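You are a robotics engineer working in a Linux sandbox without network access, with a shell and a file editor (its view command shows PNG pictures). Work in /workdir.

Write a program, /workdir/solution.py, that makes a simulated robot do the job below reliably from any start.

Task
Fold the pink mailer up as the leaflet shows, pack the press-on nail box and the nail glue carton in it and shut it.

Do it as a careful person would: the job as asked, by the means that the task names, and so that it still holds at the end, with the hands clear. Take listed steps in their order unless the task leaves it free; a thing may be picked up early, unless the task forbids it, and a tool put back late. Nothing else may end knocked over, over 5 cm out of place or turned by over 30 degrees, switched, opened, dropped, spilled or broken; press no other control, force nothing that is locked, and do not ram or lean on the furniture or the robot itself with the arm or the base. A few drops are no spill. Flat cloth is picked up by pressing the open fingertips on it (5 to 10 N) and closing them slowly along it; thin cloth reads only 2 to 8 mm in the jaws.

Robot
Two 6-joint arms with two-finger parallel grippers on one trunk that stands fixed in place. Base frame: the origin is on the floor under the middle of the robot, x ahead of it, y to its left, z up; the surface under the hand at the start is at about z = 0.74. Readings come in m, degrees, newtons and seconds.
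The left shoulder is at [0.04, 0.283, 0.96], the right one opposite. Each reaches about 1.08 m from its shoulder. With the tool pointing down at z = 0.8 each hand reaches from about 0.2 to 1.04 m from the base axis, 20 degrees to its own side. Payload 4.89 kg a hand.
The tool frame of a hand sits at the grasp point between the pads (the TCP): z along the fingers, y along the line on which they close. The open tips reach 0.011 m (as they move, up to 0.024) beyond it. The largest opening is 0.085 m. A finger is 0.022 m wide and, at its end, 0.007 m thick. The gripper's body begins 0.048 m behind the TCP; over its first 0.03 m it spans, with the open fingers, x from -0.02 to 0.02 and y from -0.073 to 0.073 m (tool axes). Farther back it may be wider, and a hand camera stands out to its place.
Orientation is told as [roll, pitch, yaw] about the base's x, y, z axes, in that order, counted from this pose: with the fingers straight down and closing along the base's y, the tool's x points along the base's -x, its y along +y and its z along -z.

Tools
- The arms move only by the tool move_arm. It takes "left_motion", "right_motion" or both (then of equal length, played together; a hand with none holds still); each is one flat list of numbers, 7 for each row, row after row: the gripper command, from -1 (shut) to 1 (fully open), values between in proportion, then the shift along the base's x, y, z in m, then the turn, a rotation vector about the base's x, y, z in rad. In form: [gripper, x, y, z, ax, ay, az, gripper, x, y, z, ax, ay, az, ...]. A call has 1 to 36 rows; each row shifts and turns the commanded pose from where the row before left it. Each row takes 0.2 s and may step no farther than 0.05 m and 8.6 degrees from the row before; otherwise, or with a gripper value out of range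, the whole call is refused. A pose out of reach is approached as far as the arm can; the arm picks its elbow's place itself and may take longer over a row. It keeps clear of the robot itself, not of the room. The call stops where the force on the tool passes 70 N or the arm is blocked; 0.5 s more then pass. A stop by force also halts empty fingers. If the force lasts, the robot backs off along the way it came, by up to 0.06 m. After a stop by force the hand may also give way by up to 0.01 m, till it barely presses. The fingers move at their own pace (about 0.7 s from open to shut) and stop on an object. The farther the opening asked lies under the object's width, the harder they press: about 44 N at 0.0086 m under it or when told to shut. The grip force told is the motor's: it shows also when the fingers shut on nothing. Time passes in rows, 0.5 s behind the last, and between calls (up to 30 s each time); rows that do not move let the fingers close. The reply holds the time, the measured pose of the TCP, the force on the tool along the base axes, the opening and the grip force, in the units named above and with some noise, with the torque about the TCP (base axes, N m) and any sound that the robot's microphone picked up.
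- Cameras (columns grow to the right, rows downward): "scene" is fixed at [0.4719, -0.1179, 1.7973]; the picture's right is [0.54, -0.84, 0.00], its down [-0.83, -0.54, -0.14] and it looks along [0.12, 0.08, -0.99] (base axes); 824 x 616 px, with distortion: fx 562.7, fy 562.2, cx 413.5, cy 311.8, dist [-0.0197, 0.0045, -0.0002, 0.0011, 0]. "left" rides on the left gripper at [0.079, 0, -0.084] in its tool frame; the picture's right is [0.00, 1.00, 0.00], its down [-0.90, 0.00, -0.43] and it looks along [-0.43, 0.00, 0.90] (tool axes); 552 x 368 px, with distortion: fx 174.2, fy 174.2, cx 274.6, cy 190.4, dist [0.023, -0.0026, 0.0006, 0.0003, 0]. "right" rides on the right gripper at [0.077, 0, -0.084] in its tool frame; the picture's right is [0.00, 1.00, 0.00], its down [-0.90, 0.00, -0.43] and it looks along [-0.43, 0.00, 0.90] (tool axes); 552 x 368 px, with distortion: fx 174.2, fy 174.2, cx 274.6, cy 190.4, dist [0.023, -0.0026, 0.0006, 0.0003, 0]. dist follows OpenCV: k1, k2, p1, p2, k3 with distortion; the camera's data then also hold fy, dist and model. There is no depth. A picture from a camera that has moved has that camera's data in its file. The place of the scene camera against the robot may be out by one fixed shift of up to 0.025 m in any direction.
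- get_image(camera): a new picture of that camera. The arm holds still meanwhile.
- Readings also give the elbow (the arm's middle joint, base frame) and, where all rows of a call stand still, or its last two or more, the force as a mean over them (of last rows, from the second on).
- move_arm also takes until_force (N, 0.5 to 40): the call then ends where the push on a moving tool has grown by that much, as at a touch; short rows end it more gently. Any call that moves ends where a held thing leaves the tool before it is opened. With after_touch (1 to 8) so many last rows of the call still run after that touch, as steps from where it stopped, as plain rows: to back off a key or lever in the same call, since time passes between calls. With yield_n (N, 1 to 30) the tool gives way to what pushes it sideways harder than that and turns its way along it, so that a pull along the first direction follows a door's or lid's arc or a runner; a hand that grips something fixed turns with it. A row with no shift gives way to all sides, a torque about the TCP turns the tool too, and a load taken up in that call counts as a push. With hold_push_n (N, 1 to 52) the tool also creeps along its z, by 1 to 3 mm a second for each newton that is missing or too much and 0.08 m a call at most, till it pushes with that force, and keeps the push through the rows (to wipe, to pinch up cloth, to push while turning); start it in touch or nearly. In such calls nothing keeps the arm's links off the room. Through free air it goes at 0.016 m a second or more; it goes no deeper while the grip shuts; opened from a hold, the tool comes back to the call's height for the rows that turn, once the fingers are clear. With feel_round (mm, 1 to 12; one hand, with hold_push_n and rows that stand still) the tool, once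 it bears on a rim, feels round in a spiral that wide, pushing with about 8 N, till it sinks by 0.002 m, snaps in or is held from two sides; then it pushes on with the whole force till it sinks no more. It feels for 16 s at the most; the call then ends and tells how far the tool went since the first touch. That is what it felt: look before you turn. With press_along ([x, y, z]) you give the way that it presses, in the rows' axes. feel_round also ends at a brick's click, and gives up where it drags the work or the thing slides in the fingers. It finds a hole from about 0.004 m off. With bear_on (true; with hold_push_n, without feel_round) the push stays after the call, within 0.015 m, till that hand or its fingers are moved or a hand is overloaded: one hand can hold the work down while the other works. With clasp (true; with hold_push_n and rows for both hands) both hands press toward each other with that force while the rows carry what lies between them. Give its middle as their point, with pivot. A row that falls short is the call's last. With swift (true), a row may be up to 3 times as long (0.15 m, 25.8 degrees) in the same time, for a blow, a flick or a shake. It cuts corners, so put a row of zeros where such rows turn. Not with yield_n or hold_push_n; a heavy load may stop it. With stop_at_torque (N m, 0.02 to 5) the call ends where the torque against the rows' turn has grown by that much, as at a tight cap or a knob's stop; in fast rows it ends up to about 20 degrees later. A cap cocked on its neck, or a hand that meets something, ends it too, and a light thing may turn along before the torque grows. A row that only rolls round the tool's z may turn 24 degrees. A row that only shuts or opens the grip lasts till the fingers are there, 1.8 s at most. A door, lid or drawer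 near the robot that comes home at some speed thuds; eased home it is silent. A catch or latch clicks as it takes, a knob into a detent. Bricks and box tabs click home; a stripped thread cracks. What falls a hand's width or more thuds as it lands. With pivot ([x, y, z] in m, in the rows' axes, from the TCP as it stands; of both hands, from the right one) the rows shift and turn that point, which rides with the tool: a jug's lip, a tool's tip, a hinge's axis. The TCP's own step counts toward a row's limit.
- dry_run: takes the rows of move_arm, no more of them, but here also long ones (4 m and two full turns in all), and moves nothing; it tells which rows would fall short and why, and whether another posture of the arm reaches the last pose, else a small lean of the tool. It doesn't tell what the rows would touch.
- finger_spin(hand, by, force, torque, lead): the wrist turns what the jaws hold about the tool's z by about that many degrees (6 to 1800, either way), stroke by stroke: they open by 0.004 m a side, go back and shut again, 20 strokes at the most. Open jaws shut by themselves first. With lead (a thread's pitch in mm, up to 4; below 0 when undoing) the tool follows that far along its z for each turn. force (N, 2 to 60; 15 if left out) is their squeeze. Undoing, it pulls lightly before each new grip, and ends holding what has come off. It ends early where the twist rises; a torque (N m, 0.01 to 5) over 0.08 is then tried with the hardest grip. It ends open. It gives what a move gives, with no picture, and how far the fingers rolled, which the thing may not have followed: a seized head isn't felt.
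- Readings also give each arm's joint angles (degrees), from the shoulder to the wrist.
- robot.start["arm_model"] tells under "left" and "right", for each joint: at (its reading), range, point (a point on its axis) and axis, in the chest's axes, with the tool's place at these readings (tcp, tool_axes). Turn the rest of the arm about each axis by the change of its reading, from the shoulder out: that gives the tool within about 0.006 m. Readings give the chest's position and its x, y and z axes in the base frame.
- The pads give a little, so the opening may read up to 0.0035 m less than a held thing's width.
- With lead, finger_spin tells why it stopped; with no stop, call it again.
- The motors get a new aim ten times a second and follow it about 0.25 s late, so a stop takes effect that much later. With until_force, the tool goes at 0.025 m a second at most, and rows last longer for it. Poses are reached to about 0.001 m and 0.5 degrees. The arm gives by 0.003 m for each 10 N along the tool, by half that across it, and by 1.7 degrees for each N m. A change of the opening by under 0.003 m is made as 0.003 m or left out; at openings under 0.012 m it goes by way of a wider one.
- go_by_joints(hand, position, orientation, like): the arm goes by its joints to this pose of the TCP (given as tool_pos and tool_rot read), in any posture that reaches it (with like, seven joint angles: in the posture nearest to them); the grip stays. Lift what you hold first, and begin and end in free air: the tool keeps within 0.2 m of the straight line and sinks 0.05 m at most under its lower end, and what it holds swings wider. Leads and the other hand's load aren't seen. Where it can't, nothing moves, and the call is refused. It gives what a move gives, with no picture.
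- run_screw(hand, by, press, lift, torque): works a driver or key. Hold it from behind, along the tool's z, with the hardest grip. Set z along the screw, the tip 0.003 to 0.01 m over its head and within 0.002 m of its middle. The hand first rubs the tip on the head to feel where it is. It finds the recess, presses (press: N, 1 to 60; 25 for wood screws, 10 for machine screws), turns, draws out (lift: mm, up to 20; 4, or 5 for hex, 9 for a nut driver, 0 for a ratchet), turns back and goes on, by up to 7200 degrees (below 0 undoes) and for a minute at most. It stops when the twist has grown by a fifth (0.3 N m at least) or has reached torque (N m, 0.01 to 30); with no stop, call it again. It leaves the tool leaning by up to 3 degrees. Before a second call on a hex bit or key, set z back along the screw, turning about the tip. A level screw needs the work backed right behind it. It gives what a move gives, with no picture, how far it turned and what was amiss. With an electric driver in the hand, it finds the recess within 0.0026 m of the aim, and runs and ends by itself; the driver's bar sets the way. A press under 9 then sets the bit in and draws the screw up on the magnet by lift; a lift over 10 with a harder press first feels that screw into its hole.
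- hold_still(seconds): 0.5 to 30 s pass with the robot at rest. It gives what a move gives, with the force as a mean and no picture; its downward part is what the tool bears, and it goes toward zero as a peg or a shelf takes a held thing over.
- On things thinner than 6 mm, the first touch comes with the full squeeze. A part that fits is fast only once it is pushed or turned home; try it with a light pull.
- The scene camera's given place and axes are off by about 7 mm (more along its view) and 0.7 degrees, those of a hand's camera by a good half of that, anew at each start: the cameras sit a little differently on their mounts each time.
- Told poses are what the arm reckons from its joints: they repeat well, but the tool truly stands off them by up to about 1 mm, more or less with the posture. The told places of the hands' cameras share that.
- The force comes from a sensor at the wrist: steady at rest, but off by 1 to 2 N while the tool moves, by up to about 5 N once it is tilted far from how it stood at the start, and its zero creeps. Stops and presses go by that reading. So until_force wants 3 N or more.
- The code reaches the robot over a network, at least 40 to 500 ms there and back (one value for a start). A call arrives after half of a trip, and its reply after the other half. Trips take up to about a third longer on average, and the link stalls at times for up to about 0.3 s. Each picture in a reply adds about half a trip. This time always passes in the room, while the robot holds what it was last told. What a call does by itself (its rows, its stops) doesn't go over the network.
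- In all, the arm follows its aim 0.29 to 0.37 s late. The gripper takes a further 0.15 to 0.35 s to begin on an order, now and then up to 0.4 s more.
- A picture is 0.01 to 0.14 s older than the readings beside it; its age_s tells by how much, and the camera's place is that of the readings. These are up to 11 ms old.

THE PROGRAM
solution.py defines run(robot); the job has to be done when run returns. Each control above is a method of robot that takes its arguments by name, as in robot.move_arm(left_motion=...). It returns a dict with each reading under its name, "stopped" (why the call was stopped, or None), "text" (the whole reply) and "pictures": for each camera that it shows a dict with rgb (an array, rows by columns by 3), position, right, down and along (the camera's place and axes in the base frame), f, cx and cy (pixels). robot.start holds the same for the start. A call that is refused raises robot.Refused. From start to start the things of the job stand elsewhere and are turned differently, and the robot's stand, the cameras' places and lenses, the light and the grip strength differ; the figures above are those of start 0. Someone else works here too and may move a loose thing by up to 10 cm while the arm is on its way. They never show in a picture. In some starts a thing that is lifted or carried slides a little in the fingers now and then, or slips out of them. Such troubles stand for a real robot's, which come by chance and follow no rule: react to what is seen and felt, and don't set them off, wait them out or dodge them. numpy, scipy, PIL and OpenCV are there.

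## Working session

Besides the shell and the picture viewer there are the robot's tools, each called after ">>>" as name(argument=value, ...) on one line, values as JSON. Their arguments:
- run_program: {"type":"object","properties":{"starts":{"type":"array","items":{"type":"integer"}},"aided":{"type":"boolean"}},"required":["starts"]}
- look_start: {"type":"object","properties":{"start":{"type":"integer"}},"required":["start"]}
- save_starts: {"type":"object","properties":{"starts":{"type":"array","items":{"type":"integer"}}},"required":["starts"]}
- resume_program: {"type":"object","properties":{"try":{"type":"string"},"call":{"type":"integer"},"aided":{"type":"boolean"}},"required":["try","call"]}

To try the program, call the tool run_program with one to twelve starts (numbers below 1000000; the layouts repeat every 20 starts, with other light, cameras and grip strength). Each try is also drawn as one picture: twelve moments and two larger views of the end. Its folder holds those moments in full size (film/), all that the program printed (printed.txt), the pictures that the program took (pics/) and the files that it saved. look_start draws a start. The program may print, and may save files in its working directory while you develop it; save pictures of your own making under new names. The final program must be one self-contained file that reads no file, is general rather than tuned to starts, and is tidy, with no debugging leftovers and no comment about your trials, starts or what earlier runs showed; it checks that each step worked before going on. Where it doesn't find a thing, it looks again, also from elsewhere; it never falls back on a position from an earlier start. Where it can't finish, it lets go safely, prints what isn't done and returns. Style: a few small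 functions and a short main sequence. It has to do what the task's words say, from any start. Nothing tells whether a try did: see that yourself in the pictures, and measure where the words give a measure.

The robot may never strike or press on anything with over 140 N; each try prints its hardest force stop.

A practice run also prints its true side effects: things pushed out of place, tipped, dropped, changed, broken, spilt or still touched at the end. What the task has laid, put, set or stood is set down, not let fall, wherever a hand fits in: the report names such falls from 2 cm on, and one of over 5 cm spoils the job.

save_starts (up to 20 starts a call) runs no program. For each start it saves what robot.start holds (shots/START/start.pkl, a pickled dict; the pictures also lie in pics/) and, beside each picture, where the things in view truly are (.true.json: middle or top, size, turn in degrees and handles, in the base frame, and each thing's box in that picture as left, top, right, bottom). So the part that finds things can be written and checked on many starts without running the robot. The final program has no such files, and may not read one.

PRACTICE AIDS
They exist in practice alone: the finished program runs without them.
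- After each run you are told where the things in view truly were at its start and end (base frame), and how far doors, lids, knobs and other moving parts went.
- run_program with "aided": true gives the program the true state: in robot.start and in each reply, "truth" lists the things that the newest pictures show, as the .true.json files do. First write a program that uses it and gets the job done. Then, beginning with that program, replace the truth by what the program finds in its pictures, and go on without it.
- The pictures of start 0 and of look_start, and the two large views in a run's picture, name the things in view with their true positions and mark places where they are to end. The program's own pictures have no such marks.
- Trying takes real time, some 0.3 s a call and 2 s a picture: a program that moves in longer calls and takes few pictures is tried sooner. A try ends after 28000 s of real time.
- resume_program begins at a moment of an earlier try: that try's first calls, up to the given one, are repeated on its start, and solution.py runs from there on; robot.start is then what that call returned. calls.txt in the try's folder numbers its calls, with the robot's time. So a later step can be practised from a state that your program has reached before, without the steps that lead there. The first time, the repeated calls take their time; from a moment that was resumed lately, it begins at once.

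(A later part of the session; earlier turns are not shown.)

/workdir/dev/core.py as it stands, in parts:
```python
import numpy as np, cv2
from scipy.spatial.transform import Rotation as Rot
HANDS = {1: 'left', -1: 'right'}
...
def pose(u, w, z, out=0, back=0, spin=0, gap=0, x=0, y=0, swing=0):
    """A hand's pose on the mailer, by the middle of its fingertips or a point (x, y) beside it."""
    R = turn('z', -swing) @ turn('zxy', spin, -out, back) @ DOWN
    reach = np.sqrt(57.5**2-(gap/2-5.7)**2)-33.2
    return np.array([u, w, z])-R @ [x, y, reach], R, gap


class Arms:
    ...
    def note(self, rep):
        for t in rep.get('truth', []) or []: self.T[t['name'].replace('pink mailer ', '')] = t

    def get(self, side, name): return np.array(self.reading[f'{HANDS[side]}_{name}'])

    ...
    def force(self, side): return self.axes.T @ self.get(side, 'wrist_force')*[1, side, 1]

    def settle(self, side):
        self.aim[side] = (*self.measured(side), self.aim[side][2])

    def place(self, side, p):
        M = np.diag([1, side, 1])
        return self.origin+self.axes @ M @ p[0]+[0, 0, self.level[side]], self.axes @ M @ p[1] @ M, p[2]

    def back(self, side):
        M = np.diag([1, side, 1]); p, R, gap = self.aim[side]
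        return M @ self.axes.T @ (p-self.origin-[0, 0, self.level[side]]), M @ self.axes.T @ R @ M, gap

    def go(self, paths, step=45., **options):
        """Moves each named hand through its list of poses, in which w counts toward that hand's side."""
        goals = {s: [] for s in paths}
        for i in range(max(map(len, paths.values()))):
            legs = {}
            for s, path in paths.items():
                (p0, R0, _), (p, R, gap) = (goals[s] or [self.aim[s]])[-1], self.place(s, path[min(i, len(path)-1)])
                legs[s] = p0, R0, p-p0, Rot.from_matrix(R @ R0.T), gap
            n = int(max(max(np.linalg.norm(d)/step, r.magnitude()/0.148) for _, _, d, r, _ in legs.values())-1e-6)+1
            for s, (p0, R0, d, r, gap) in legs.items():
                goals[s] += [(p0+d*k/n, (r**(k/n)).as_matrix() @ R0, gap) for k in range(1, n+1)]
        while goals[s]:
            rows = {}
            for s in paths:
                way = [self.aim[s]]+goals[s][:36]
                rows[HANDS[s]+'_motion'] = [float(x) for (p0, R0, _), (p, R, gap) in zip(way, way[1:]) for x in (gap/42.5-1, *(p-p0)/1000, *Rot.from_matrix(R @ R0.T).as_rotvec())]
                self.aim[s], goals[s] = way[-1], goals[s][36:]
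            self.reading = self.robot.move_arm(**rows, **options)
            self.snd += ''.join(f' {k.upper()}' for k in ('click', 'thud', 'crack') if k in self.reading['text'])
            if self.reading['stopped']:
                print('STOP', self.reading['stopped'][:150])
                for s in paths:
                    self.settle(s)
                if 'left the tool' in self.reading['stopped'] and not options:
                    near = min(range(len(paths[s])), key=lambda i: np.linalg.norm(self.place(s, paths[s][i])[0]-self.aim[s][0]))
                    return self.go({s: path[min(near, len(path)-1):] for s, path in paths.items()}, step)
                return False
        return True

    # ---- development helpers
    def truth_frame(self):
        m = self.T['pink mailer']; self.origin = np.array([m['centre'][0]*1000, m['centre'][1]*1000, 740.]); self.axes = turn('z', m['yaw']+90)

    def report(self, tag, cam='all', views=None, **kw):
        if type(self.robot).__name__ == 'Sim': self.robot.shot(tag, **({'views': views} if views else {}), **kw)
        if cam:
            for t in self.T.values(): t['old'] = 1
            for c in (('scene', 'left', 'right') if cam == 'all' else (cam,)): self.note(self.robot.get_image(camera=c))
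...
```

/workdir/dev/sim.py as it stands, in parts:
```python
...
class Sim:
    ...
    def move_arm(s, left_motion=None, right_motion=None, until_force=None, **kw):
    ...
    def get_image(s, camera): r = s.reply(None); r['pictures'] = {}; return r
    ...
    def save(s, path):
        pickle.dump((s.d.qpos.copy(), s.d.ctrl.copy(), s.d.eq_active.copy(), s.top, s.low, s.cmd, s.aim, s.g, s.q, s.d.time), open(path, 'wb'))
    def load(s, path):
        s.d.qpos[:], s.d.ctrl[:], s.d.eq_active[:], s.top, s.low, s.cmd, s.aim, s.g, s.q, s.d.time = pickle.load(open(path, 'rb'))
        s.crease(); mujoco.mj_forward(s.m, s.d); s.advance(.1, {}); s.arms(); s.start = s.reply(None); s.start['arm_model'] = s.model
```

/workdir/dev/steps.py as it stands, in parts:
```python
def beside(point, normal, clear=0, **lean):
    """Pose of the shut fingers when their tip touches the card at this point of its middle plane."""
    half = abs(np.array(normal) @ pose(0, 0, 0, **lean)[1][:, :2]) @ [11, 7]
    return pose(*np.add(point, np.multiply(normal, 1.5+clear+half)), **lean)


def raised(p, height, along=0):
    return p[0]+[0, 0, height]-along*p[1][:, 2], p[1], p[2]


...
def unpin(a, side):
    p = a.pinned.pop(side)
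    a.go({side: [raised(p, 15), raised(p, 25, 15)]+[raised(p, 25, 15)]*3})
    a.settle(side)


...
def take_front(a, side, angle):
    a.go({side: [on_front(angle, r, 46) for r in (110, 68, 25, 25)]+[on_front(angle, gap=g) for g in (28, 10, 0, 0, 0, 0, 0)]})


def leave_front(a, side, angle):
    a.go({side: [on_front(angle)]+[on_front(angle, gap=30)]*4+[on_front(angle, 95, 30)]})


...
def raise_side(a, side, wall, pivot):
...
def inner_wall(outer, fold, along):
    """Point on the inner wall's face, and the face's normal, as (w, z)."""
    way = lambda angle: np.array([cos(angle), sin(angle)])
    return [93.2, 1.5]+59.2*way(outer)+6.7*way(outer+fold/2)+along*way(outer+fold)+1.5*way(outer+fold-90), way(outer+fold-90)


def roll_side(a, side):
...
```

```bash
cd /workdir
ls runs/024_start7/pics | grep png | tr '\n' ' '; cat dev/sheet.py; tail -32 runs/024_start7/calls.txt | cut -c1-110
```

```text
000_left.png 000_right.png 000_scene.png 043_left.png 048_left.png 052_right.png 060_right.png 063_right.png 068_left.png 075_right.png 085_left.png 092_right.png 101_left.png 108_left.png 110_left.png 113_left.png 115_left.png 117_left.png 120_left.png 123_left.png 125_left.png 127_left.png 129_left.png 132_left.png 134_left.png 136_scene.png 137_left.png 138_right.png import sys,glob
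from PIL import Image
import numpy as np
# usage: sheet.py pattern ncol scale [first last] ; run dir = newest unless RUN is set
import os
run=os.environ.get('RUN') or sorted(glob.glob('/workdir/runs/*'))[-1]
fs=sorted(glob.glob(run+'/'+sys.argv[1])); n=int(sys.argv[2]); sc=float(sys.argv[3])
fs=[f for f in fs if '/000_' not in f]
if len(sys.argv)>4: fs=fs[int(sys.argv[4]):int(sys.argv[5])]
ims=[Image.open(f).convert('RGB') for f in fs]
w=int(552*sc);h=int(368*sc)
W=Image.new('RGB',(w*n,h*((len(ims)+n-1)//n)))
from PIL import ImageDraw
for i,im in enumerate(ims):
    if 'scene' not in fs[i] and 'film' not in fs[i]: im=im.rotate(180)
    im=Image.fromarray((255*(np.array(im.resize((w,h),Image.LANCZOS))/255)**0.75).astype(np.uint8))
    ImageDraw.Draw(im).text((3,3),os.path.basename(fs[i]),fill=(255,255,0))
    W.paste(im,((i%n)*w,(i//n)*h))
W.save('/workdir/view/a.png')
79 166.1 s move_arm
80 167.3 s move_arm
81 171.3 s move_arm
82 174.0 s move_arm
83 174.2 s get_image
84 180.5 s move_arm
85 180.6 s get_image
86 186.7 s move_arm
87 186.8 s get_image
88 190.2 s move_arm
89 190.3 s get_image
90 194.6 s move_arm
91 194.7 s get_image
92 196.5 s move_arm
93 196.6 s get_image
94 198.8 s move_arm
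95 200.8 s move_arm
96 200.9 s get_image
97 202.7 s move_arm
98 202.8 s get_image
99 204.5 s move_arm
100 204.6 s get_image
101 206.6 s move_arm
102 206.7 s get_image
103 209.3 s move_arm
104 209.4 s get_image
105 211.3 s move_arm
106 211.4 s get_image
107 214.8 s move_arm
108 214.9 s get_image
109 215.1 s get_image
110 215.2 s get_image
```

```bash
cd /workdir; RUN=runs/024_start7 python3 dev/sheet.py 'pics/1[0-3]*_left.png' 3 1.15 1 10
```

```text
(no output)
```

View /workdir/view/a.png

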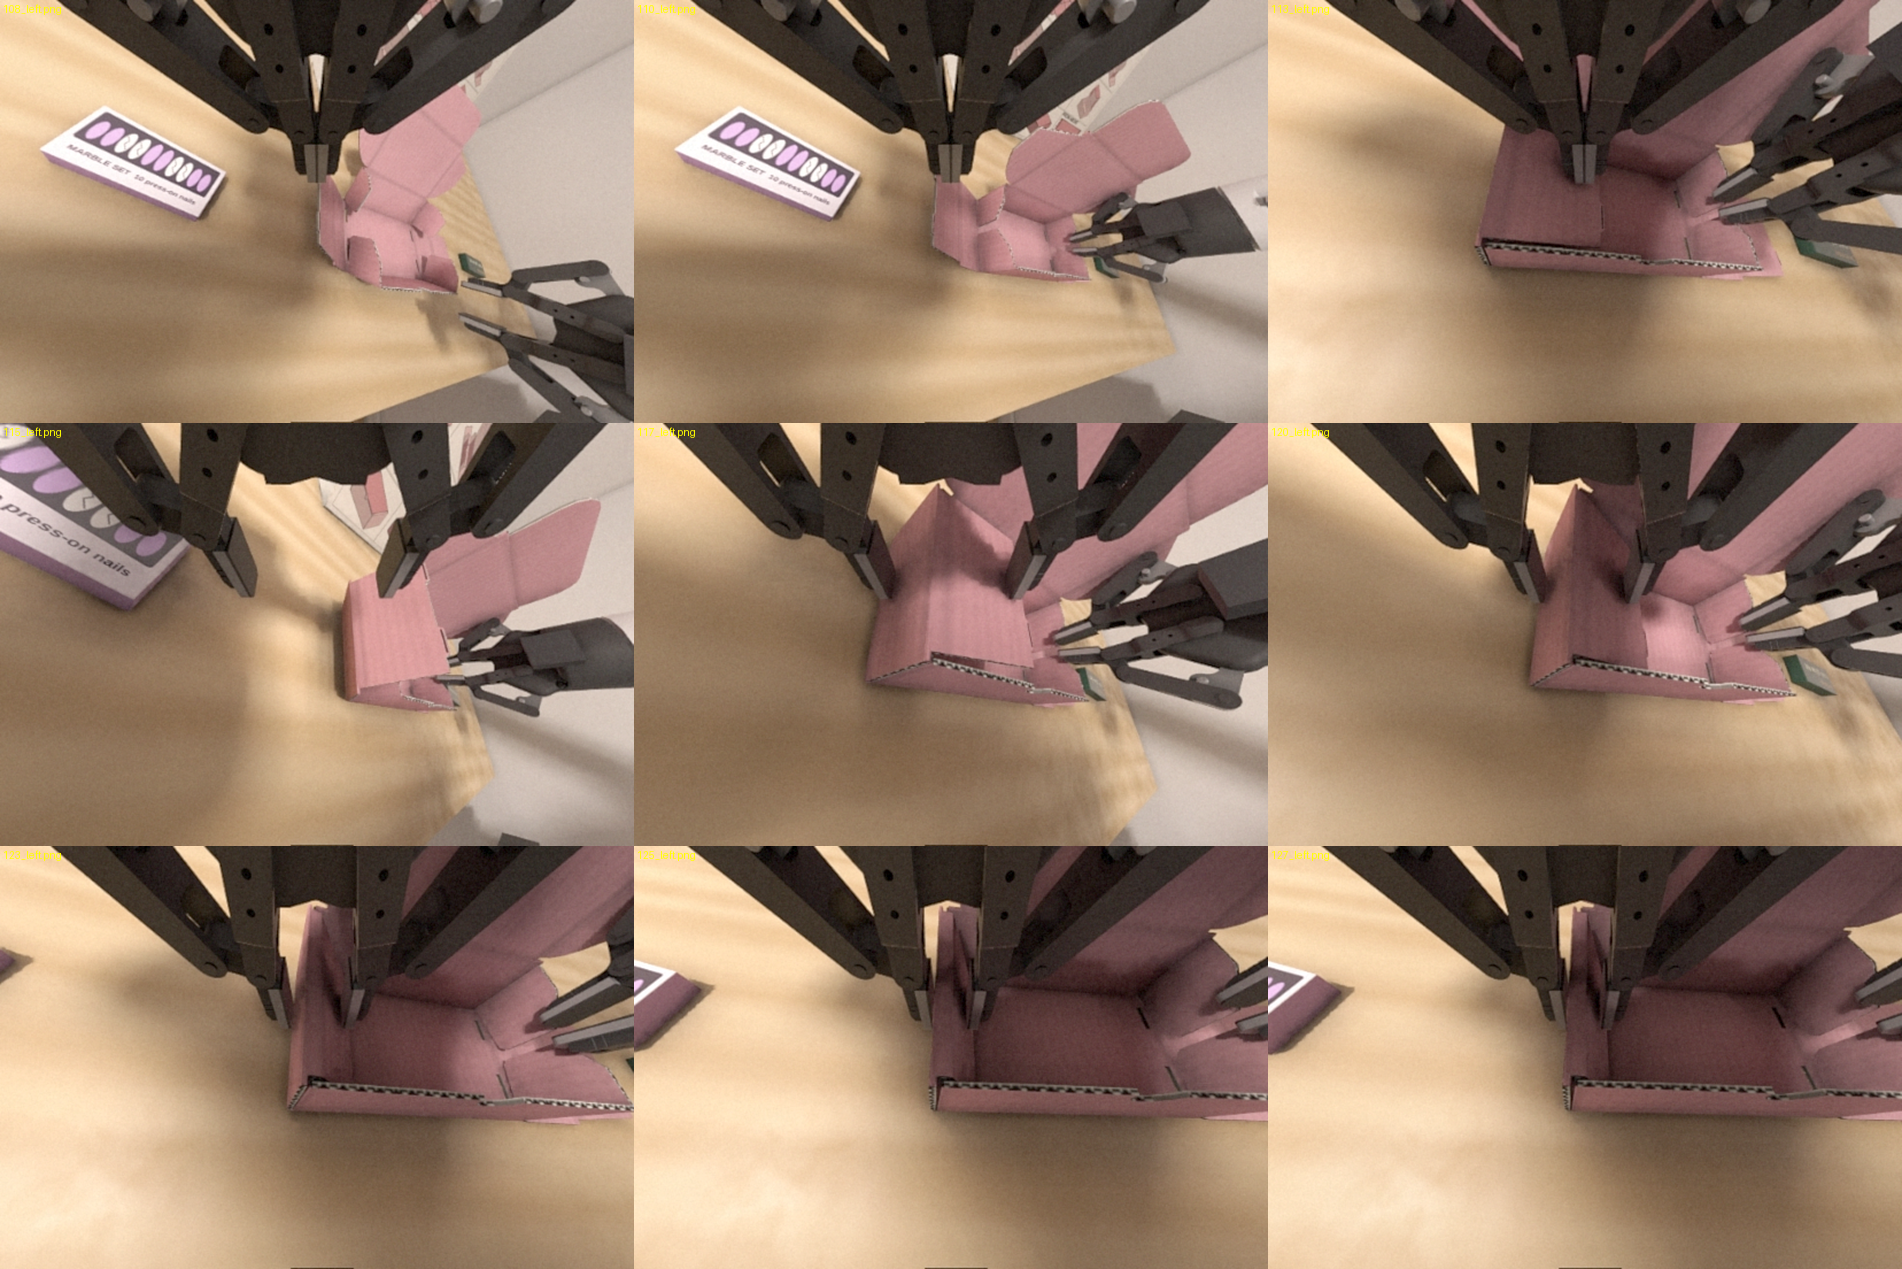

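```bash
cd /workdir; ls -l --time-style=full-iso runs/024_start*/printed.txt runs/024_start9/solution.py runs/024_start9/pics/000_left.png runs/024_start9/film.png | cut -c30-; python3 - <<'E'
from PIL import Image
import numpy as np
def crop(f,box,s):
    im=Image.open(f).convert('RGB').rotate(180).crop(box); im=im.resize((im.width*s,im.height*s),Image.LANCZOS)
    return np.array((255*(np.array(im)/255)**0.6).astype(np.uint8))
r='runs/024_start7/pics/'
A=crop(r+'115_left.png',(320,130,440,260),6); B=crop(r+'127_left.png',(380,100,500,230),6)
C=crop(r+'129_left.png',(240,110,360,240),6); D=crop('runs/024_start7/pics/132_left.png',(240,110,360,240),6)
Image.fromarray(np.vstack([np.hstack([A,B]),np.hstack([C,D])])).save('view/a.png')
E
```

```text
497 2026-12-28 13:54:09.133800395 +0000 runs/024_start17/printed.txt
653 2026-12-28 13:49:12.333787876 +0000 runs/024_start4/printed.txt
499 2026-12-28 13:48:32.205786183 +0000 runs/024_start5/printed.txt
701 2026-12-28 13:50:56.053792251 +0000 runs/024_start7/printed.txt
559 1970-01-01 00:00:00.000000000 +0000 runs/024_start9/film.png
835 1970-01-01 00:00:00.000000000 +0000 runs/024_start9/pics/000_left.png
166 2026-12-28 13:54:52.853802239 +0000 runs/024_start9/printed.txt
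374 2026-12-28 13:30:45.426562331 +0000 runs/024_start9/solution.py
```

View /workdir/view/a.png

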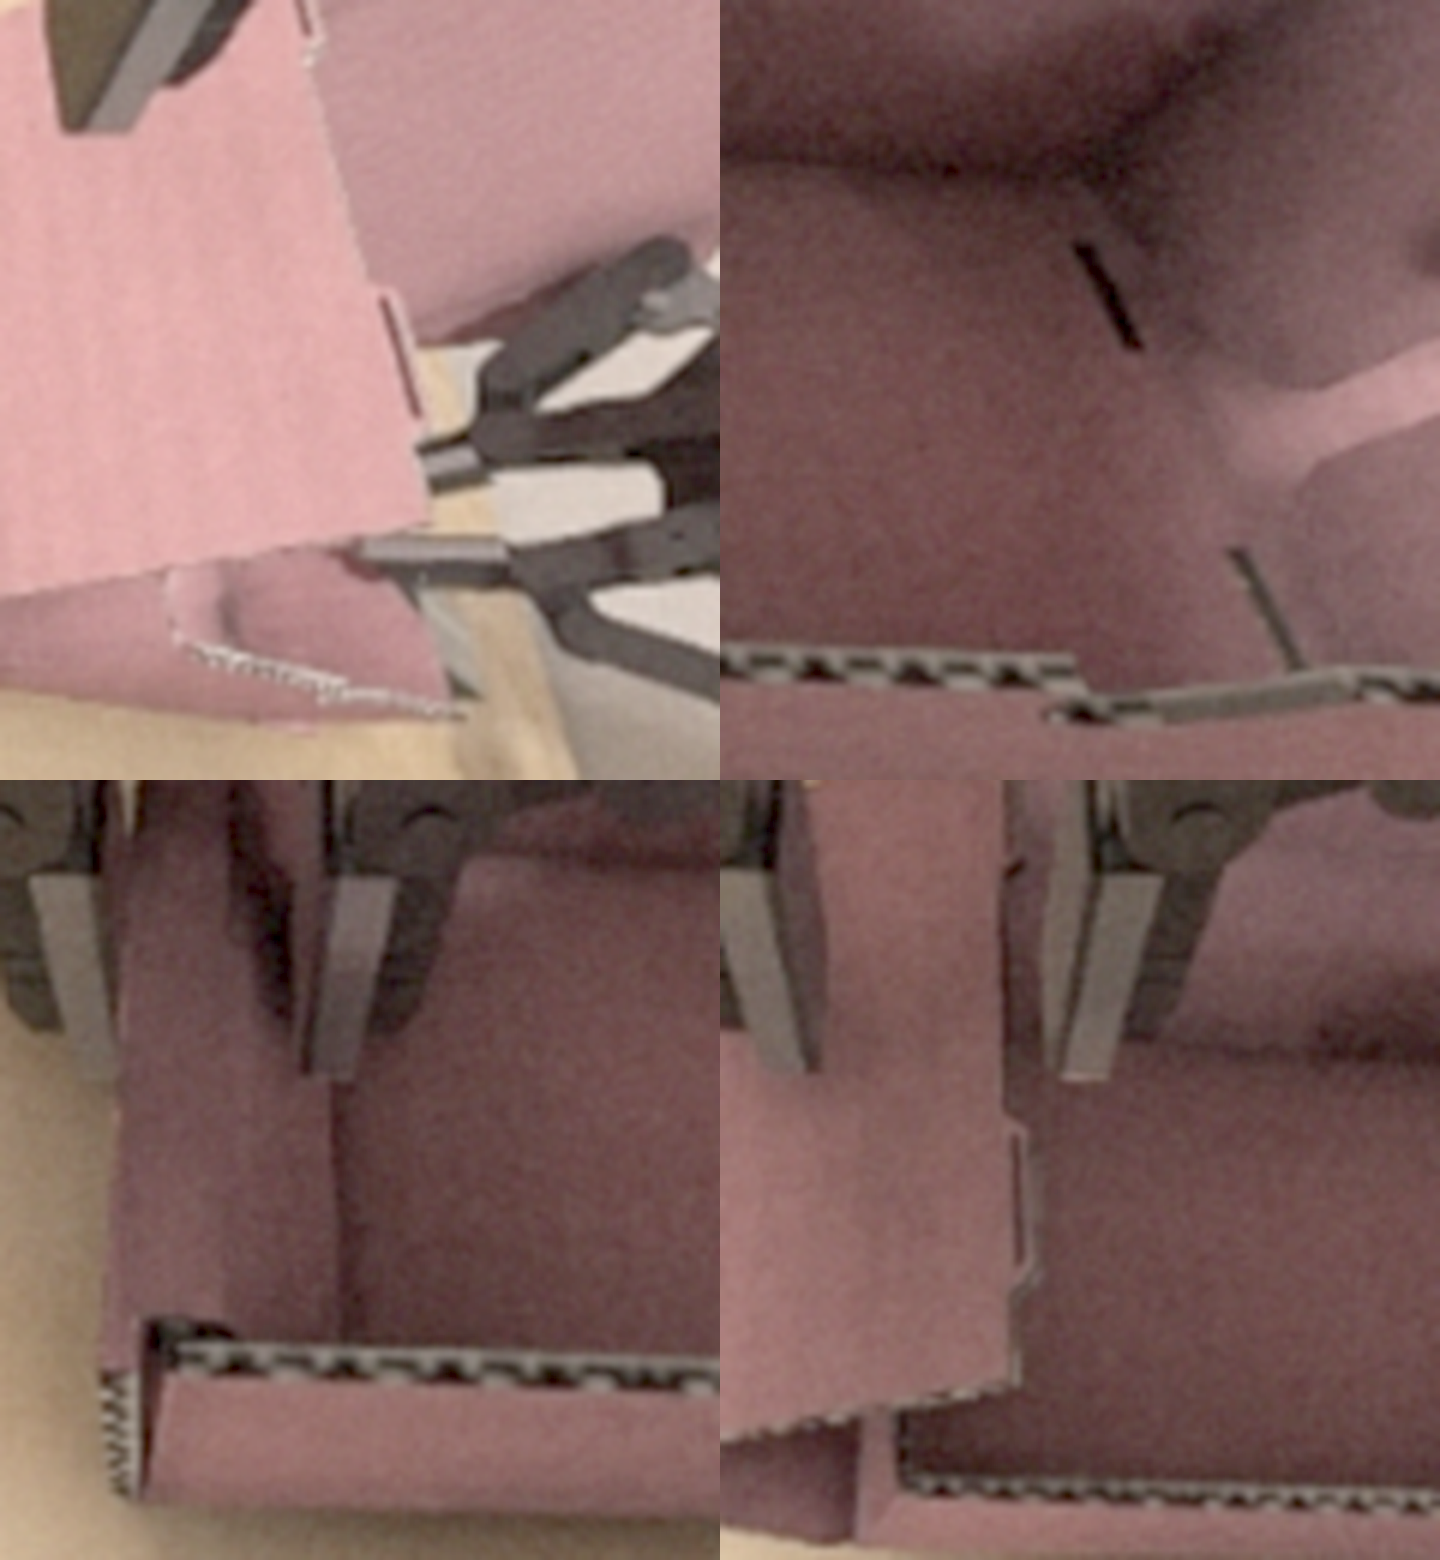

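```bash
cd /workdir; ls runs/024_start7/pics | tail -12; python3 - <<'E'
import json,glob
for f in ['runs/024_start7/pics/127_left','runs/024_start9/pics/'+sorted(x.split('/')[-1][:-4] for x in glob.glob('runs/024_start9/pics/*.png'))[20]]:
    print(f)
    for g in glob.glob(f+'*.json'):
        j=json.load(open(g))
        if 'things' in j:
            for t in j['things']:
                if 'left' in t['name'] or t['name']=='pink mailer': print({k:v for k,v in t.items() if k not in('box','moves','shut_open')})
        else: print(j)
E
head -c 600 runs/024_start7/calls.txt
```

```text
129_left.json
129_left.png
132_left.json
132_left.png
134_left.json
134_left.png
136_scene.json
136_scene.png
137_left.json
137_left.png
138_right.json
138_right.png
runs/024_start7/pics/127_left
{'position': [0.3816, 0.0759, 0.8732], 'right': [-0.0177, 0.996, -0.0886], 'down': [0.8997, 0.0545, 0.4332], 'along': [0.4363, -0.0721, -0.8969], 'f': 174.2, 'cx': 274.6, 'cy': 190.4, 'fy': 174.2, 'dist': [0.023, -0.0026, 0.0006, 0.0003, 0], 'model': 'radial', 'age_s': 0.031}
runs/024_start9/pics/108_left
{'position': [0.4201, 0.05, 0.8739], 'right': [-0.0198, 0.9964, -0.0829], 'down': [0.903, 0.0535, 0.4262], 'along': [0.4291, -0.0664, -0.9008], 'f': 174.2, 'cx': 274.6, 'cy': 190.4, 'fy': 174.2, 'dist': [0.023, -0.0026, 0.0006, 0.0003, 0], 'model': 'radial', 'age_s': 0.033}
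1 2.4 s move_arm
2 3.7 s move_arm
3 5.7 s move_arm
4 7.7 s move_arm
5 9.8 s move_arm
6 10.8 s move_arm
7 12.6 s move_arm
8 13.9 s move_arm
9 15.3 s move_arm
10 16.7 s move_arm
11 18.1 s move_arm
12 19.4 s move_arm
13 20.8 s move_arm
14 22.1 s move_arm
15 26.3 s move_arm
16 28.1 s move_arm
17 30.0 s move_arm
18 32.2 s move_arm
19 33.2 s move_arm
20 35.0 s move_arm
21 36.3 s move_arm
22 37.7 s move_arm
23 39.0 s move_arm
24 40.4 s move_arm
25 41.8 s move_arm
26 43.1 s move_arm
27 44.5 s move_arm
28 46.7 s move_arm
29 50.9 s move_arm
30 52.6 s move_arm
31 54.4 s move_arm
32 57.4 s move_arm
33 57.
```

```bash
cd /workdir/dev; cat > e1.py <<'E'


def run(robot):
    a = Arms(robot); a.pinned = {}
    a.note(robot.get_image(camera='left')); a.truth_frame(); side = 1
    a.aim[1] = (*a.aim[1][:2], 0.); a.aim[-1] = (*a.aim[-1][:2], 20.)
    def show(tag):
        a.note(robot.get_image(camera='left')); T = a.T; snd = a.snd; a.snd = ''
        print(tag, snd, 'O%.1f T%.1f I%.1f' % tuple(T['left '+n]['now'] for n in ('outer wall', 'wall top', 'inner wall')), 'F%.0f B%.0f' % (T['front wall']['now'], T['back wall']['now']),
              'o%.1f g%.0f' % (a.get(1, 'opening')*1000, a.get(1, 'grasp_force')), a.force(1).round().astype(int).tolist(), a.get(1, 'torque').round(2).tolist(), a.force(-1).round().astype(int).tolist(),
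              'tilt', T['pink mailer']['tilt'], (a.axes.T @ (np.array(T['left inner wall']['handles'][0])-T['pink mailer']['centre'])*1000).round().tolist(), a.reading['stopped'] or '')
    def push(outer, fold, clear=0):
        point, normal = inner_wall(outer, fold, 44)
        return beside((0, *point), (0, *normal), clear-1.5, out=np.interp(fold, (30, 100), (50, 20)))
    def lead(outer, fold, clear=0):
        point, normal = inner_wall(outer, fold, 44)
        return pose(0, *point+clear*normal, out=46, gap=74, y=-37)
    def pinch(fold, extra=0, dz=0):
        inside, outside = inner_wall(90, fold, 50-fold/15)[0], np.array([94.7, 22])
        (w, z), (dw, dh) = (inside+outside)/2, outside-inside
        return pose(0, w, z+dz, out=np.degrees(np.arctan2(-dh, dw)), gap=np.hypot(dw, dh)+extra)
    a.go({side: [pose(0, 235, 110, out=45), push(25, 0, 15)]+[push(t, 0) for t in (35, 50, 65, 80)]+[push(90, f) for f in (0, 15, 30, 45, 60, 75, 90, 102, 112, 112)]}, step=20)
    a.go({side: [push(85, 90), push(70, 70), push(55, 58), push(42, 45, 15)]+[lead(42, 45, 35)]*4}, step=25)
    a.go({side: [lead(*p) for p in ((46, 55), (55, 61), (65, 68), (75, 76), (83, 83))]+[pinch(90, 2)]*2}, step=15)
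    a.go({side: [pinch(f, 1) for f in (98, 105, 113, 120, 128, 135, 143, 150, 150)]}); show('150')
    def at(out, w, gap, z=22): return pose(0, w, z, out=out, gap=gap)
    for gap in (24, 20, 17, 10, 0):
        p = at(0, 84.5, 21); a.go({side: [(p[0], p[1], gap)]*4}); show('gap%d' % gap)
    for out in (4, 8, 12, 16, 8, 0, -4, 6, 12, 0):
        o = a.get(1, 'opening')*1000
        p = at(out, 94.7-o/2, o); a.go({side: [(p[0], p[1], 0)]*4}); show('out%d' % out)
    o = a.get(1, 'opening')*1000
    p = at(0, 94.7-o/2, o, 15); a.go({side: [(p[0], p[1], 0)]*4}); show('down')
    a.go({side: [at(0, 90, 0)]*2+[at(0, 88, 36)]*5}); show('open')
E
cat core.py steps.py e1.py > ../solution.py
```

```text
(no output)
```

>>> resume_program(try="024_start7", call=85, aided=true)

```text
start 7: the program ran to its end; ended at 236 s after 41 calls; force stops 0; side effects: mailer right front ear is still touched; mailer right back ear is still touched; mailer lid is still touched; picture: runs/025_start7/film.png
truly, at the start (base frame, m): pink mailer middle [0.392, -0.058, 0.741], turned -114.0 degrees; press-on nail box middle [0.468, 0.3, 0.748], turned -103.0 degrees; pink mailer inside top [0.395, -0.059, 0.743], turned -114.0 degrees; nail glue carton middle [0.46, -0.342, 0.748], turned 82.0 degrees; pink mailer tuck flap middle [0.614, -0.156, 0.741], turned to -0.0 degrees (shut 90.0, open 0.0); pink mailer right lid wing middle [0.502, -0.22, 0.741], turned to 0.0 degrees (shut 90.0, open 0.0); pink mailer lid middle [0.543, -0.125, 0.741], turned to -0.0 degrees (shut 90.0, open 0.0); leaflet middle [0.824, -0.068, 0.873], turned -76.0 degrees; pink mailer left inner wall middle [0.467, 0.114, 0.741], turned to 0.0 degrees (shut 90.0, open 0.0); pink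 mailer right back ear middle [0.421, -0.195, 0.741], turned to 0.0 degrees (shut 90.0, open 0.0); pink mailer left wall top middle [0.454, 0.085, 0.741], turned to 0.0 degrees (shut 90.0, open 0.0); pink mailer back wall middle [0.468, -0.092, 0.741], turned to -0.0 degrees (shut 90.0, open 0.0); pink mailer left lid wing middle [0.585, -0.03, 0.741], turned to 0.0 degrees (shut 90.0, open 0.0); pink mailer left outer wall middle [0.441, 0.055, 0.741], turned to -0.0 degrees (shut 90.0, open 0.0); pink mailer left back ear middle [0.513, 0.013, 0.741], turned to 0.0 degrees (shut 90.0, open 0.0); pink mailer left front ear middle [0.362, 0.079, 0.741], turned to -0.0 degrees (shut 90.0, open 0.0)
truly, at the end (base frame, m): pink mailer middle [0.461, -0.021, 0.742], turned -89.0 degrees; press-on nail box middle [0.468, 0.3, 0.748], turned -103.0 degrees; pink mailer inside top [0.465, -0.02, 0.743], turned -89.0 degrees; nail glue carton middle [0.46, -0.342, 0.748], turned 82.0 degrees; pink mailer left inner wall middle [0.458, 0.066, 0.773], turned to 98.2 degrees (shut 90.0, open 0.0); pink mailer left outer wall middle [0.458, 0.073, 0.771], turned to 89.6 degrees (shut 90.0, open 0.0); pink mailer left wall top middle [0.458, 0.07, 0.801], turned to 81.0 degrees (shut 90.0, open 0.0); pink mailer left front ear middle [0.428, 0.069, 0.77], turned to 89.5 degrees (shut 90.0, open 0.0); pink mailer right front ear middle [0.432, -0.115, 0.77], turned to 81.8 degrees (shut 90.0, open 0.0); pink mailer right back ear middle [0.495, -0.115, 0.771], turned to 77.9 degrees (shut 90.0, open 0.0); pink mailer right outer wall middle [0.464, -0.143, 0.742], turned to 0.4 degrees (shut 90.0, open 0.0); pink mailer right lid wing middle [0.525, -0.123, 0.853], turned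 to -0.6 degrees (shut 90.0, open 0.0); pink mailer right wall top middle [0.464, -0.176, 0.742], turned to 1.2 degrees (shut 90.0, open 0.0); pink mailer back wall middle [0.516, -0.019, 0.771], turned to 87.7 degrees (shut 90.0, open 0.0); pink mailer front wall middle [0.406, -0.022, 0.771], turned to 89.2 degrees (shut 90.0, open 0.0); pink mailer right inner wall middle [0.465, -0.209, 0.743], turned to 1.0 degrees (shut 90.0, open 0.0)
truly, parts that move: pink mailer tuck flap turns from 90 (shut) to 0 (open) degrees: -0 at the start, -0 to 10.1 on the way, 10.1 at the end; pink mailer right lid wing turns from 90 (shut) to 0 (open) degrees: 0 at the start, -0.6 to 0 on the way, -0.6 at the end; pink mailer lid turns from 90 (shut) to 0 (open) degrees: -0 at the start, -7.2 to 7.7 on the way, -7.2 at the end; pink mailer left inner wall turns from 90 (shut) to 0 (open) degrees: 0 at the start, 0 to 108.9 on the way, 98.2 at the end; pink mailer right back ear turns from 90 (shut) to 0 (open) degrees: 0 at the start, 0 to 79.2 on the way, 77.9 at the end; pink mailer left wall top turns from 90 (shut) to 0 (open) degrees: 0 at the start, 0 to 99 on the way, 81 at the end; pink mailer back wall turns from 90 (shut) to 0 (open) degrees: -0 at the start, -0 to 124.5 on the way, 87.7 at the end; pink mailer left lid wing turns from 90 (shut) to 0 (open) degrees: 0 at the start, 0 to 1 on the way, 1 at the end
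STOP stopped in row 9 (left hand): the held thing left the tool; the commanded pose is now the measured one
150  O89.9 T98.9 I46.6 F88 B88 o31.7 g1 [0, -1, 3] [-0.13, -0.02, -0.01] [-1, 0, 5] tilt 0 [0.0, 58.0, 17.0] 
gap24  O89.7 T98.6 I60.5 F88 B88 o24.9 g1 [0, -2, 2] [-0.01, -0.08, 0.02] [0, 0, 5] tilt 0 [0.0, 68.0, 12.0] 
gap20  O89.0 T98.0 I62.4 F88 B88 o22.4 g6 [0, 0, 1] [-0.08, -0.07, 0.01] [0, 0, 6] tilt 0 [0.0, 70.0, 11.0] 
gap17  O89.0 T96.2 I64.9 F88 B88 o22.0 g13 [-1, 2, 6] [-0.19, -0.01, 0.0] [-1, 0, 6] tilt 0 [0.0, 70.0, 12.0] 
gap10  O89.1 T90.5 I72.6 F88 B88 o20.5 g25 [0, 5, 6] [-0.4, 0.04, -0.01] [-1, 0, 6] tilt 0 [0.0, 72.0, 12.0] 
gap0  O89.2 T89.7 I73.7 F88 B88 o20.5 g24 [0, 5, 6] [-0.4, 0.03, -0.04] [-1, 1, 6] tilt 0 [0.0, 72.0, 12.0] 
out4  O89.4 T77.2 I92.2 F88 B88 o16.5 g23 [-1, 7, 8] [-0.01, 0.0, -0.01] [-1, 1, 6] tilt 0 [0.0, 77.0, 12.0] 
out8  O89.4 T71.9 I101.8 F88 B88 o13.6 g30 [-1, 0, 8] [0.24, -0.08, 0.02] [0, 1, 6] tilt 0 [-1.0, 81.0, 12.0] 
out12  O89.3 T70.4 I101.6 F88 B88 o15.2 g30 [1, -6, 8] [1.02, -0.04, 0.01] [-1, 0, 7] tilt 0 [-1.0, 80.0, 11.0] 
out16  O89.0 T67.7 I100.6 F88 B88 o17.6 g30 [2, -4, 10] [1.0, 0.34, 0.06] [0, 0, 6] tilt 0 [-1.0, 77.0, 12.0] 
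out8  O89.8 T69.5 I108.9 F88 B88 o13.2 g28 [0, 6, 6] [0.77, -0.08, 0.0] [-1, 1, 6] tilt 0 [-1.0, 85.0, 12.0] 
out0  O90.0 T72.4 I107.8 F88 B87 o9.2 g29 [-2, 4, 3] [0.1, -0.36, 0.02] [0, 1, 6] tilt 0 [-1.0, 87.0, 10.0] 
out-4  O90.4 T74.2 I106.0 F88 B87 o9.9 g30 [0, 2, 5] [-0.84, -0.15, 0.0] [0, 1, 7] tilt 0 [-0.0, 86.0, 11.0] 
out6  O89.8 T70.6 I108.5 F88 B87 o12.1 g29 [0, -2, 2] [1.04, -0.27, 0.13] [-1, 0, 7] tilt 0 [-0.0, 86.0, 10.0] 
out12  O89.6 T68.3 I107.1 F88 B87 o16.1 g28 [-2, -2, 2] [1.05, -0.2, 0.0] [0, 0, 6] tilt 0 [-1.0, 83.0, 11.0] 
out0  CLICK O90.0 T80.9 I99.5 F88 B87 o9.7 g30 [-1, 4, 0] [0.12, -0.11, -0.05] [0, 2, 6] tilt 0 [-0.0, 87.0, 10.0] 
down  O89.7 T81.0 I99.4 F88 B88 o9.7 g29 [-1, -3, 18] [0.01, 0.29, 0.06] [0, 1, 5] tilt 0 [-0.0, 87.0, 10.0] 
open  O89.6 T81.0 I98.2 F88 B88 o36.3 g0 [0, 0, 0] [-0.03, -0.02, 0.0] [0, 0, 6] tilt 0 [-1.0, 86.0, 9.0]
```

```bash
cd /workdir/dev; head -3 ../runs/025_start7/calls.txt; tail -2 ../runs/025_start7/calls.txt
python3 - <<'E'
s=open('core.py').read()
old=s[s.index("    def go(self"):s.index("    # ---- development helpers")]
new='''    def go(self, paths, step=45., **options):
        """Moves each named hand through its list of poses, in which w counts toward that hand's side."""
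        goals = {s: [] for s in paths}
        for i in range(max(map(len, paths.values()))):
            legs = {}
            for s, path in paths.items():
                (p0, R0, _), (p, R, gap) = (goals[s] or [self.aim[s]])[-1], self.place(s, path[min(i, len(path)-1)])
                legs[s] = p0, R0, p-p0, Rot.from_matrix(R @ R0.T), gap
            n = int(max(max(np.linalg.norm(d)/step, r.magnitude()/0.148) for _, _, d, r, _ in legs.values())-1e-6)+1
            for s, (p0, R0, d, r, gap) in legs.items():
                goals[s] += [(p0+d*k/n, (r**(k/n)).as_matrix() @ R0, gap) for k in range(1, n+1)]
        while goals[s]:
            rows, before, done = {}, dict(self.aim), 36
            for s in goals:
                way = [self.aim[s]]+goals[s][:36]
                rows[HANDS[s]+'_motion'] = [float(x) for (p0, R0, _), (p, R, gap) in zip(way, way[1:]) for x in (gap/42.5-1, *(p-p0)/1000, *Rot.from_matrix(R @ R0.T).as_rotvec())]
                self.aim[s] = way[-1]
            self.reading = self.robot.move_arm(**rows, **options)
            self.snd += ''.join(f' {k.upper()}' for k in ('click', 'thud', 'crack') if k in self.reading['text'])
            if self.reading['stopped']:
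                print('STOP', self.reading['stopped'][:70])
                for s in HANDS:
                    self.settle(s)
                if 'left the tool' not in self.reading['stopped'] or options:
                    return False
                done = int(re.search(r'row (\\d+)', self.reading['stopped'])[1])-1
                left = len(next(iter(goals.values())))
                goals = {s: goals.get(s, [before[s]]*left) for s in HANDS}
                n = 2+int(max(max(np.linalg.norm(goals[s][done][0]-self.aim[s][0])/step, Rot.from_matrix(goals[s][done][1] @ self.aim[s][1].T).magnitude()/0.148) for s in HANDS))
                for s in HANDS:
                    (p0, R0, _), (p, R, gap) = self.aim[s], goals[s][done]
                    goals[s][done:done+1] = [(p0+(p-p0)*k/n, (Rot.from_matrix(R @ R0.T)**(k/n)).as_matrix() @ R0, gap) for k in range(1, n+1)]
            goals = {s: way[done:] for s, way in goals.items()}
        return True

'''
s=s.replace(old,new).replace("import numpy as np, cv2","import re\nimport numpy as np, cv2")
open('core.py','w').write(s)
s=open('steps.py').read()
s=s[:s.index("    a.go({side: [pose(0, 235, 110, out=45), push(25, 0, 15)]")]+'''    def rock(out, gap=0, z=22):
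        wide = a.get(side, 'opening')*1000
        return pose(0, 94.7-wide/2, z, out=out, gap=wide)[:2]+(gap,)
    def show(tag):
        a.note(a.robot.get_image(camera=HANDS[side])); T = a.T; snd = a.snd; a.snd = ''
        print(tag, snd, 'O%.0f T%.0f I%.0f' % tuple(T[HANDS[side]+' '+n]['now'] for n in ('outer wall', 'wall top', 'inner wall')), 'F%.0f B%.0f' % (T['front wall']['now'], T['back wall']['now']),
              'o%.1f' % (a.get(side, 'opening')*1000), a.force(side).round().astype(int).tolist(), a.get(side, 'torque')[0].round(1), a.force(-side).round().astype(int).tolist())
        return 'CLICK' in snd
    a.go({side: [pose(0, 235, 110, out=45), push(25, 0, 15)]+[push(t, 0) for t in (35, 50, 65, 80)]+[push(90, f) for f in (0, 15, 30, 45, 60, 75, 90, 102, 112, 112)]}, step=20)
    a.go({side: [push(85, 90), push(70, 70), push(55, 58), push(42, 45, 15)]+[lead(42, 45, 35)]*4}, step=25)
    a.go({side: [lead(*p) for p in ((46, 55), (55, 61), (65, 68), (75, 76), (83, 83))]+[pinch(90, 2)]*2}, step=15)
    a.go({side: [pinch(f, 1) for f in (98, 105, 113, 120, 128, 135, 143, 150, 150)]+[pose(0, 84.5, 22, gap=21)]*2})
    a.go({side: [rock(0)]*3}); show('wedge')
    for out, gap in a.plan:
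        a.go({side: [rock(out, gap)]*4})
        if show(f'rock {out},{gap}'): break
    a.go({side: [rock(0)]*2+[rock(0, 30)]*4+[rock(0, 30, 95)]})
'''
open('steps.py','w').write(s)
open('e1.py','w').write('''

def run(robot):
    a = Arms(robot); a.pinned = {}
    def look(tag, side, **kw): a.report(tag, HANDS[side], **kw); a.truth_frame()
    a.note(robot.get_image(camera='left')); a.truth_frame(); h = -1
    a.aim[1] = (*a.aim[1][:2], 0.); a.aim[-1] = (a.aim[-1][0]-[0, 0, 4.5], a.aim[-1][1], 19.)
    a.robot.move_arm(right_motion=[19/42.5-1, 0, 0, 0, 0, 0, 0]); a.aim[-1] = (a.aim[-1][0], a.aim[-1][1], 19.)
    a.pinned[h] = a.back(h)
    a.plan = [(7, 0), (0, 0), (0, 13), (0, 0), (8, 0), (0, 0), (12, 0), (-3, 0), (12, 0), (-3, 0)]
    roll_side(a, -h); unpin(a, h); look('free', -h)
    if a.T[HANDS[-h]+' outer wall']['now'] > 80:
        h = -h
        a.go({-h: [raised(a.back(-h), 60), pose(-30, 215, 140, out=25)]})
        take_front(a, h, 84); raise_side(a, -h, 84, 95); look('side', -h)
        a.plan = [(8, 0), (0, 0), (-8, 0), (0, 0), (12, 0), (0, 0), (12, 0), (-3, 0), (12, 0), (-3, 0)]
        roll_side(a, -h); look('free', -h); leave_front(a, h, 84)
    a.go({s: [raised(a.back(s), 70), pose(-80, 150, 150, gap=85)] for s in HANDS}); a.report('end')
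''')
E
cat core.py steps.py e1.py > ../solution.py; python3 -c "exec(open('../solution.py').read())"
```

```text
1 2.4 s move_arm
2 3.7 s move_arm
3 5.7 s move_arm
125 235.6 s move_arm
126 235.7 s get_image
```

>>> resume_program(try="024_start7", call=85, aided=true)

```text
start 7: the program ran to its end; ended at 268 s after 46 calls; force stops 0; side effects: none; picture: runs/026_start7/film.png
truly, at the start (base frame, m): pink mailer middle [0.392, -0.058, 0.741], turned -114.0 degrees; press-on nail box middle [0.468, 0.3, 0.748], turned -103.0 degrees; pink mailer inside top [0.395, -0.059, 0.743], turned -114.0 degrees; nail glue carton middle [0.46, -0.342, 0.748], turned 82.0 degrees; pink mailer tuck flap middle [0.614, -0.156, 0.741], turned to -0.0 degrees (shut 90.0, open 0.0); pink mailer right lid wing middle [0.502, -0.22, 0.741], turned to 0.0 degrees (shut 90.0, open 0.0); pink mailer lid middle [0.543, -0.125, 0.741], turned to -0.0 degrees (shut 90.0, open 0.0); leaflet middle [0.824, -0.068, 0.873], turned -76.0 degrees; pink mailer left inner wall middle [0.467, 0.114, 0.741], turned to 0.0 degrees (shut 90.0, open 0.0); pink mailer right back ear middle [0.421, -0.195, 0.741], turned to 0.0 degrees (shut 90.0, open 0.0); pink mailer left wall top middle [0.454, 0.085, 0.741], turned to 0.0 degrees (shut 90.0, open 0.0); pink mailer back wall middle [0.468, -0.092, 0.741], turned to -0.0 degrees (shut 90.0, open 0.0); pink mailer left lid wing middle [0.585, -0.03, 0.741], turned to 0.0 degrees (shut 90.0, open 0.0); pink mailer left outer wall middle [0.441, 0.055, 0.741], turned to -0.0 degrees (shut 90.0, open 0.0); pink mailer left back ear middle [0.513, 0.013, 0.741], turned to 0.0 degrees (shut 90.0, open 0.0); pink mailer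 left front ear middle [0.362, 0.079, 0.741], turned to -0.0 degrees (shut 90.0, open 0.0)
truly, at the end (base frame, m): pink mailer middle [0.463, 0.005, 0.741], turned -85.0 degrees; press-on nail box middle [0.468, 0.3, 0.748], turned -103.0 degrees; pink mailer inside top [0.467, 0.005, 0.743], turned -85.0 degrees; nail glue carton middle [0.46, -0.342, 0.748], turned 82.0 degrees; pink mailer left wall top middle [0.456, 0.095, 0.801], turned to 80.9 degrees (shut 90.0, open 0.0); pink mailer left lid wing middle [0.511, 0.113, 0.853], turned to 1.0 degrees (shut 90.0, open 0.0); pink mailer left front ear middle [0.425, 0.092, 0.77], turned to 89.5 degrees (shut 90.0, open 0.0); pink mailer left outer wall middle [0.456, 0.098, 0.771], turned to 89.6 degrees (shut 90.0, open 0.0); pink mailer left inner wall middle [0.456, 0.091, 0.773], turned to 98.3 degrees (shut 90.0, open 0.0); pink mailer right wall top middle [0.471, -0.085, 0.801], turned to 80.0 degrees (shut 90.0, open 0.0); pink mailer right lid wing middle [0.506, -0.079, 0.854], turned to 76.5 degrees (shut 90.0, open 0.0); pink mailer right outer wall middle [0.471, -0.088, 0.771], turned to 89.6 degrees (shut 90.0, open 0.0); pink mailer right inner wall middle [0.471, -0.081, 0.773], turned to 99.2 degrees (shut 90.0, open 0.0); pink mailer front wall middle [0.409, 0.0, 0.771], turned to 89.1 degrees (shut 90.0, open 0.0); pink mailer tuck flap middle [0.523, 0.01, 0.931], turned to -0.7 degrees (shut 90.0, open 0.0); pink mailer lid middle [0.52, 0.009, 0.853], turned to -0.9 degrees (shut 90.0, open 0.0)
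truly, parts that move: pink mailer tuck flap turns from 90 (shut) to 0 (open) degrees: -0 at the start, -0.7 to 1.3 on the way, -0.7 at the end; pink mailer right lid wing turns from 90 (shut) to 0 (open) degrees: 0 at the start, -0.6 to 138 on the way, 76.5 at the end; pink mailer lid turns from 90 (shut) to 0 (open) degrees: -0 at the start, -7.7 to 5.3 on the way, -0.9 at the end; pink mailer left inner wall turns from 90 (shut) to 0 (open) degrees: 0 at the start, 0 to 100.3 on the way, 98.3 at the end; pink mailer right back ear turns from 90 (shut) to 0 (open) degrees: 0 at the start, 0 to 90 on the way, 89.5 at the end; pink mailer left wall top turns from 90 (shut) to 0 (open) degrees: 0 at the start, 0 to 99.1 on the way, 80.9 at the end; pink mailer back wall turns from 90 (shut) to 0 (open) degrees: -0 at the start, -0 to 89.8 on the way, 85.2 at the end; pink mailer left lid wing turns from 90 (shut) to 0 (open) degrees: 0 at the start, 0 to 1 on the way, 1 at the end
wedge  O89 T98 I63 F88 B90 o21.6 [-2, 2, 7] -0.3 [0, 0, 9]
rock 7,0  O89 T82 I85 F88 B90 o17.2 [-2, 5, 9] -0.1 [0, 0, 9]
rock 0,0  O89 T80 I87 F88 B90 o17.2 [-1, 1, 8] -0.5 [0, 0, 9]
rock 0,13  O90 T79 I100 F88 B90 o13.6 [0, 1, 1] -0.0 [0, 0, 9]
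rock 0,0  CLICK O90 T81 I100 F88 B90 o9.7 [-1, 4, 4] 0.2 [0, 1, 9]
free t213.7  [-1,0,0]o30 [0,-1,0]o19 4,-4 y3| RBE78 RFE81 LIW98 BW90? FW88? LWT81 LOW90 LBE90 LFE90
side t230.8  [0,0,0]o3 [0,0,0]o0 1,1 y3 tilt5| RBE81 BW88
STOP stopped in row 12 (right hand): the held thing left the tool; the comm
wedge  O89 T88 I76 F84 B85 o20.0 [-4, 3, 5] 0.6 [3, 1, -1]
rock 8,0  O89 T72 I102 F84 B85 o13.6 [-2, 3, 5] -0.1 [3, 4, 0]
rock 0,0  O90 T71 I109 F84 B85 o9.7 [-2, 4, 6] 0.2 [1, 3, -1]
rock -8,0  CLICK O90 T80 I100 F84 B85 o12.8 [-3, 5, 6] 1.0 [1, 4, 1]
free t260.8  [0,0,2]o3 [-1,0,-1]o30 0,0 y3 tilt4| RBE90 RFE90 ROW90 RLW119 RWT80 BW85? RIW99 L-4
end t267.1  [0,0,1]o85 [1,1,0]o85 -1,27 y5| RLW76 L-1
```

```bash
cd /workdir; ls runs/026_start7/pics | grep png | tr '\n' ' '; RUN=runs/026_start7 python3 dev/sheet.py 'pics/*_right.png' 3 1.0 -9 100; ls runs/026_start7/film
```

```text
112_left.png 113_left.png 121_left.png 124_left.png 126_left.png 128_left.png 130_left.png 134_left.png 142_right.png 150_right.png 153_right.png 155_right.png 157_right.png 159_right.png 163_scene.png 164_left.png 165_right.png 00_181s.png
01_191s.png
02_202s.png
03_202s.png
04_214s.png
05_226s.png
06_240s.png
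07_253s.png
08_267s.png
09_267s.png
10_267s.png
11_268s.png
```

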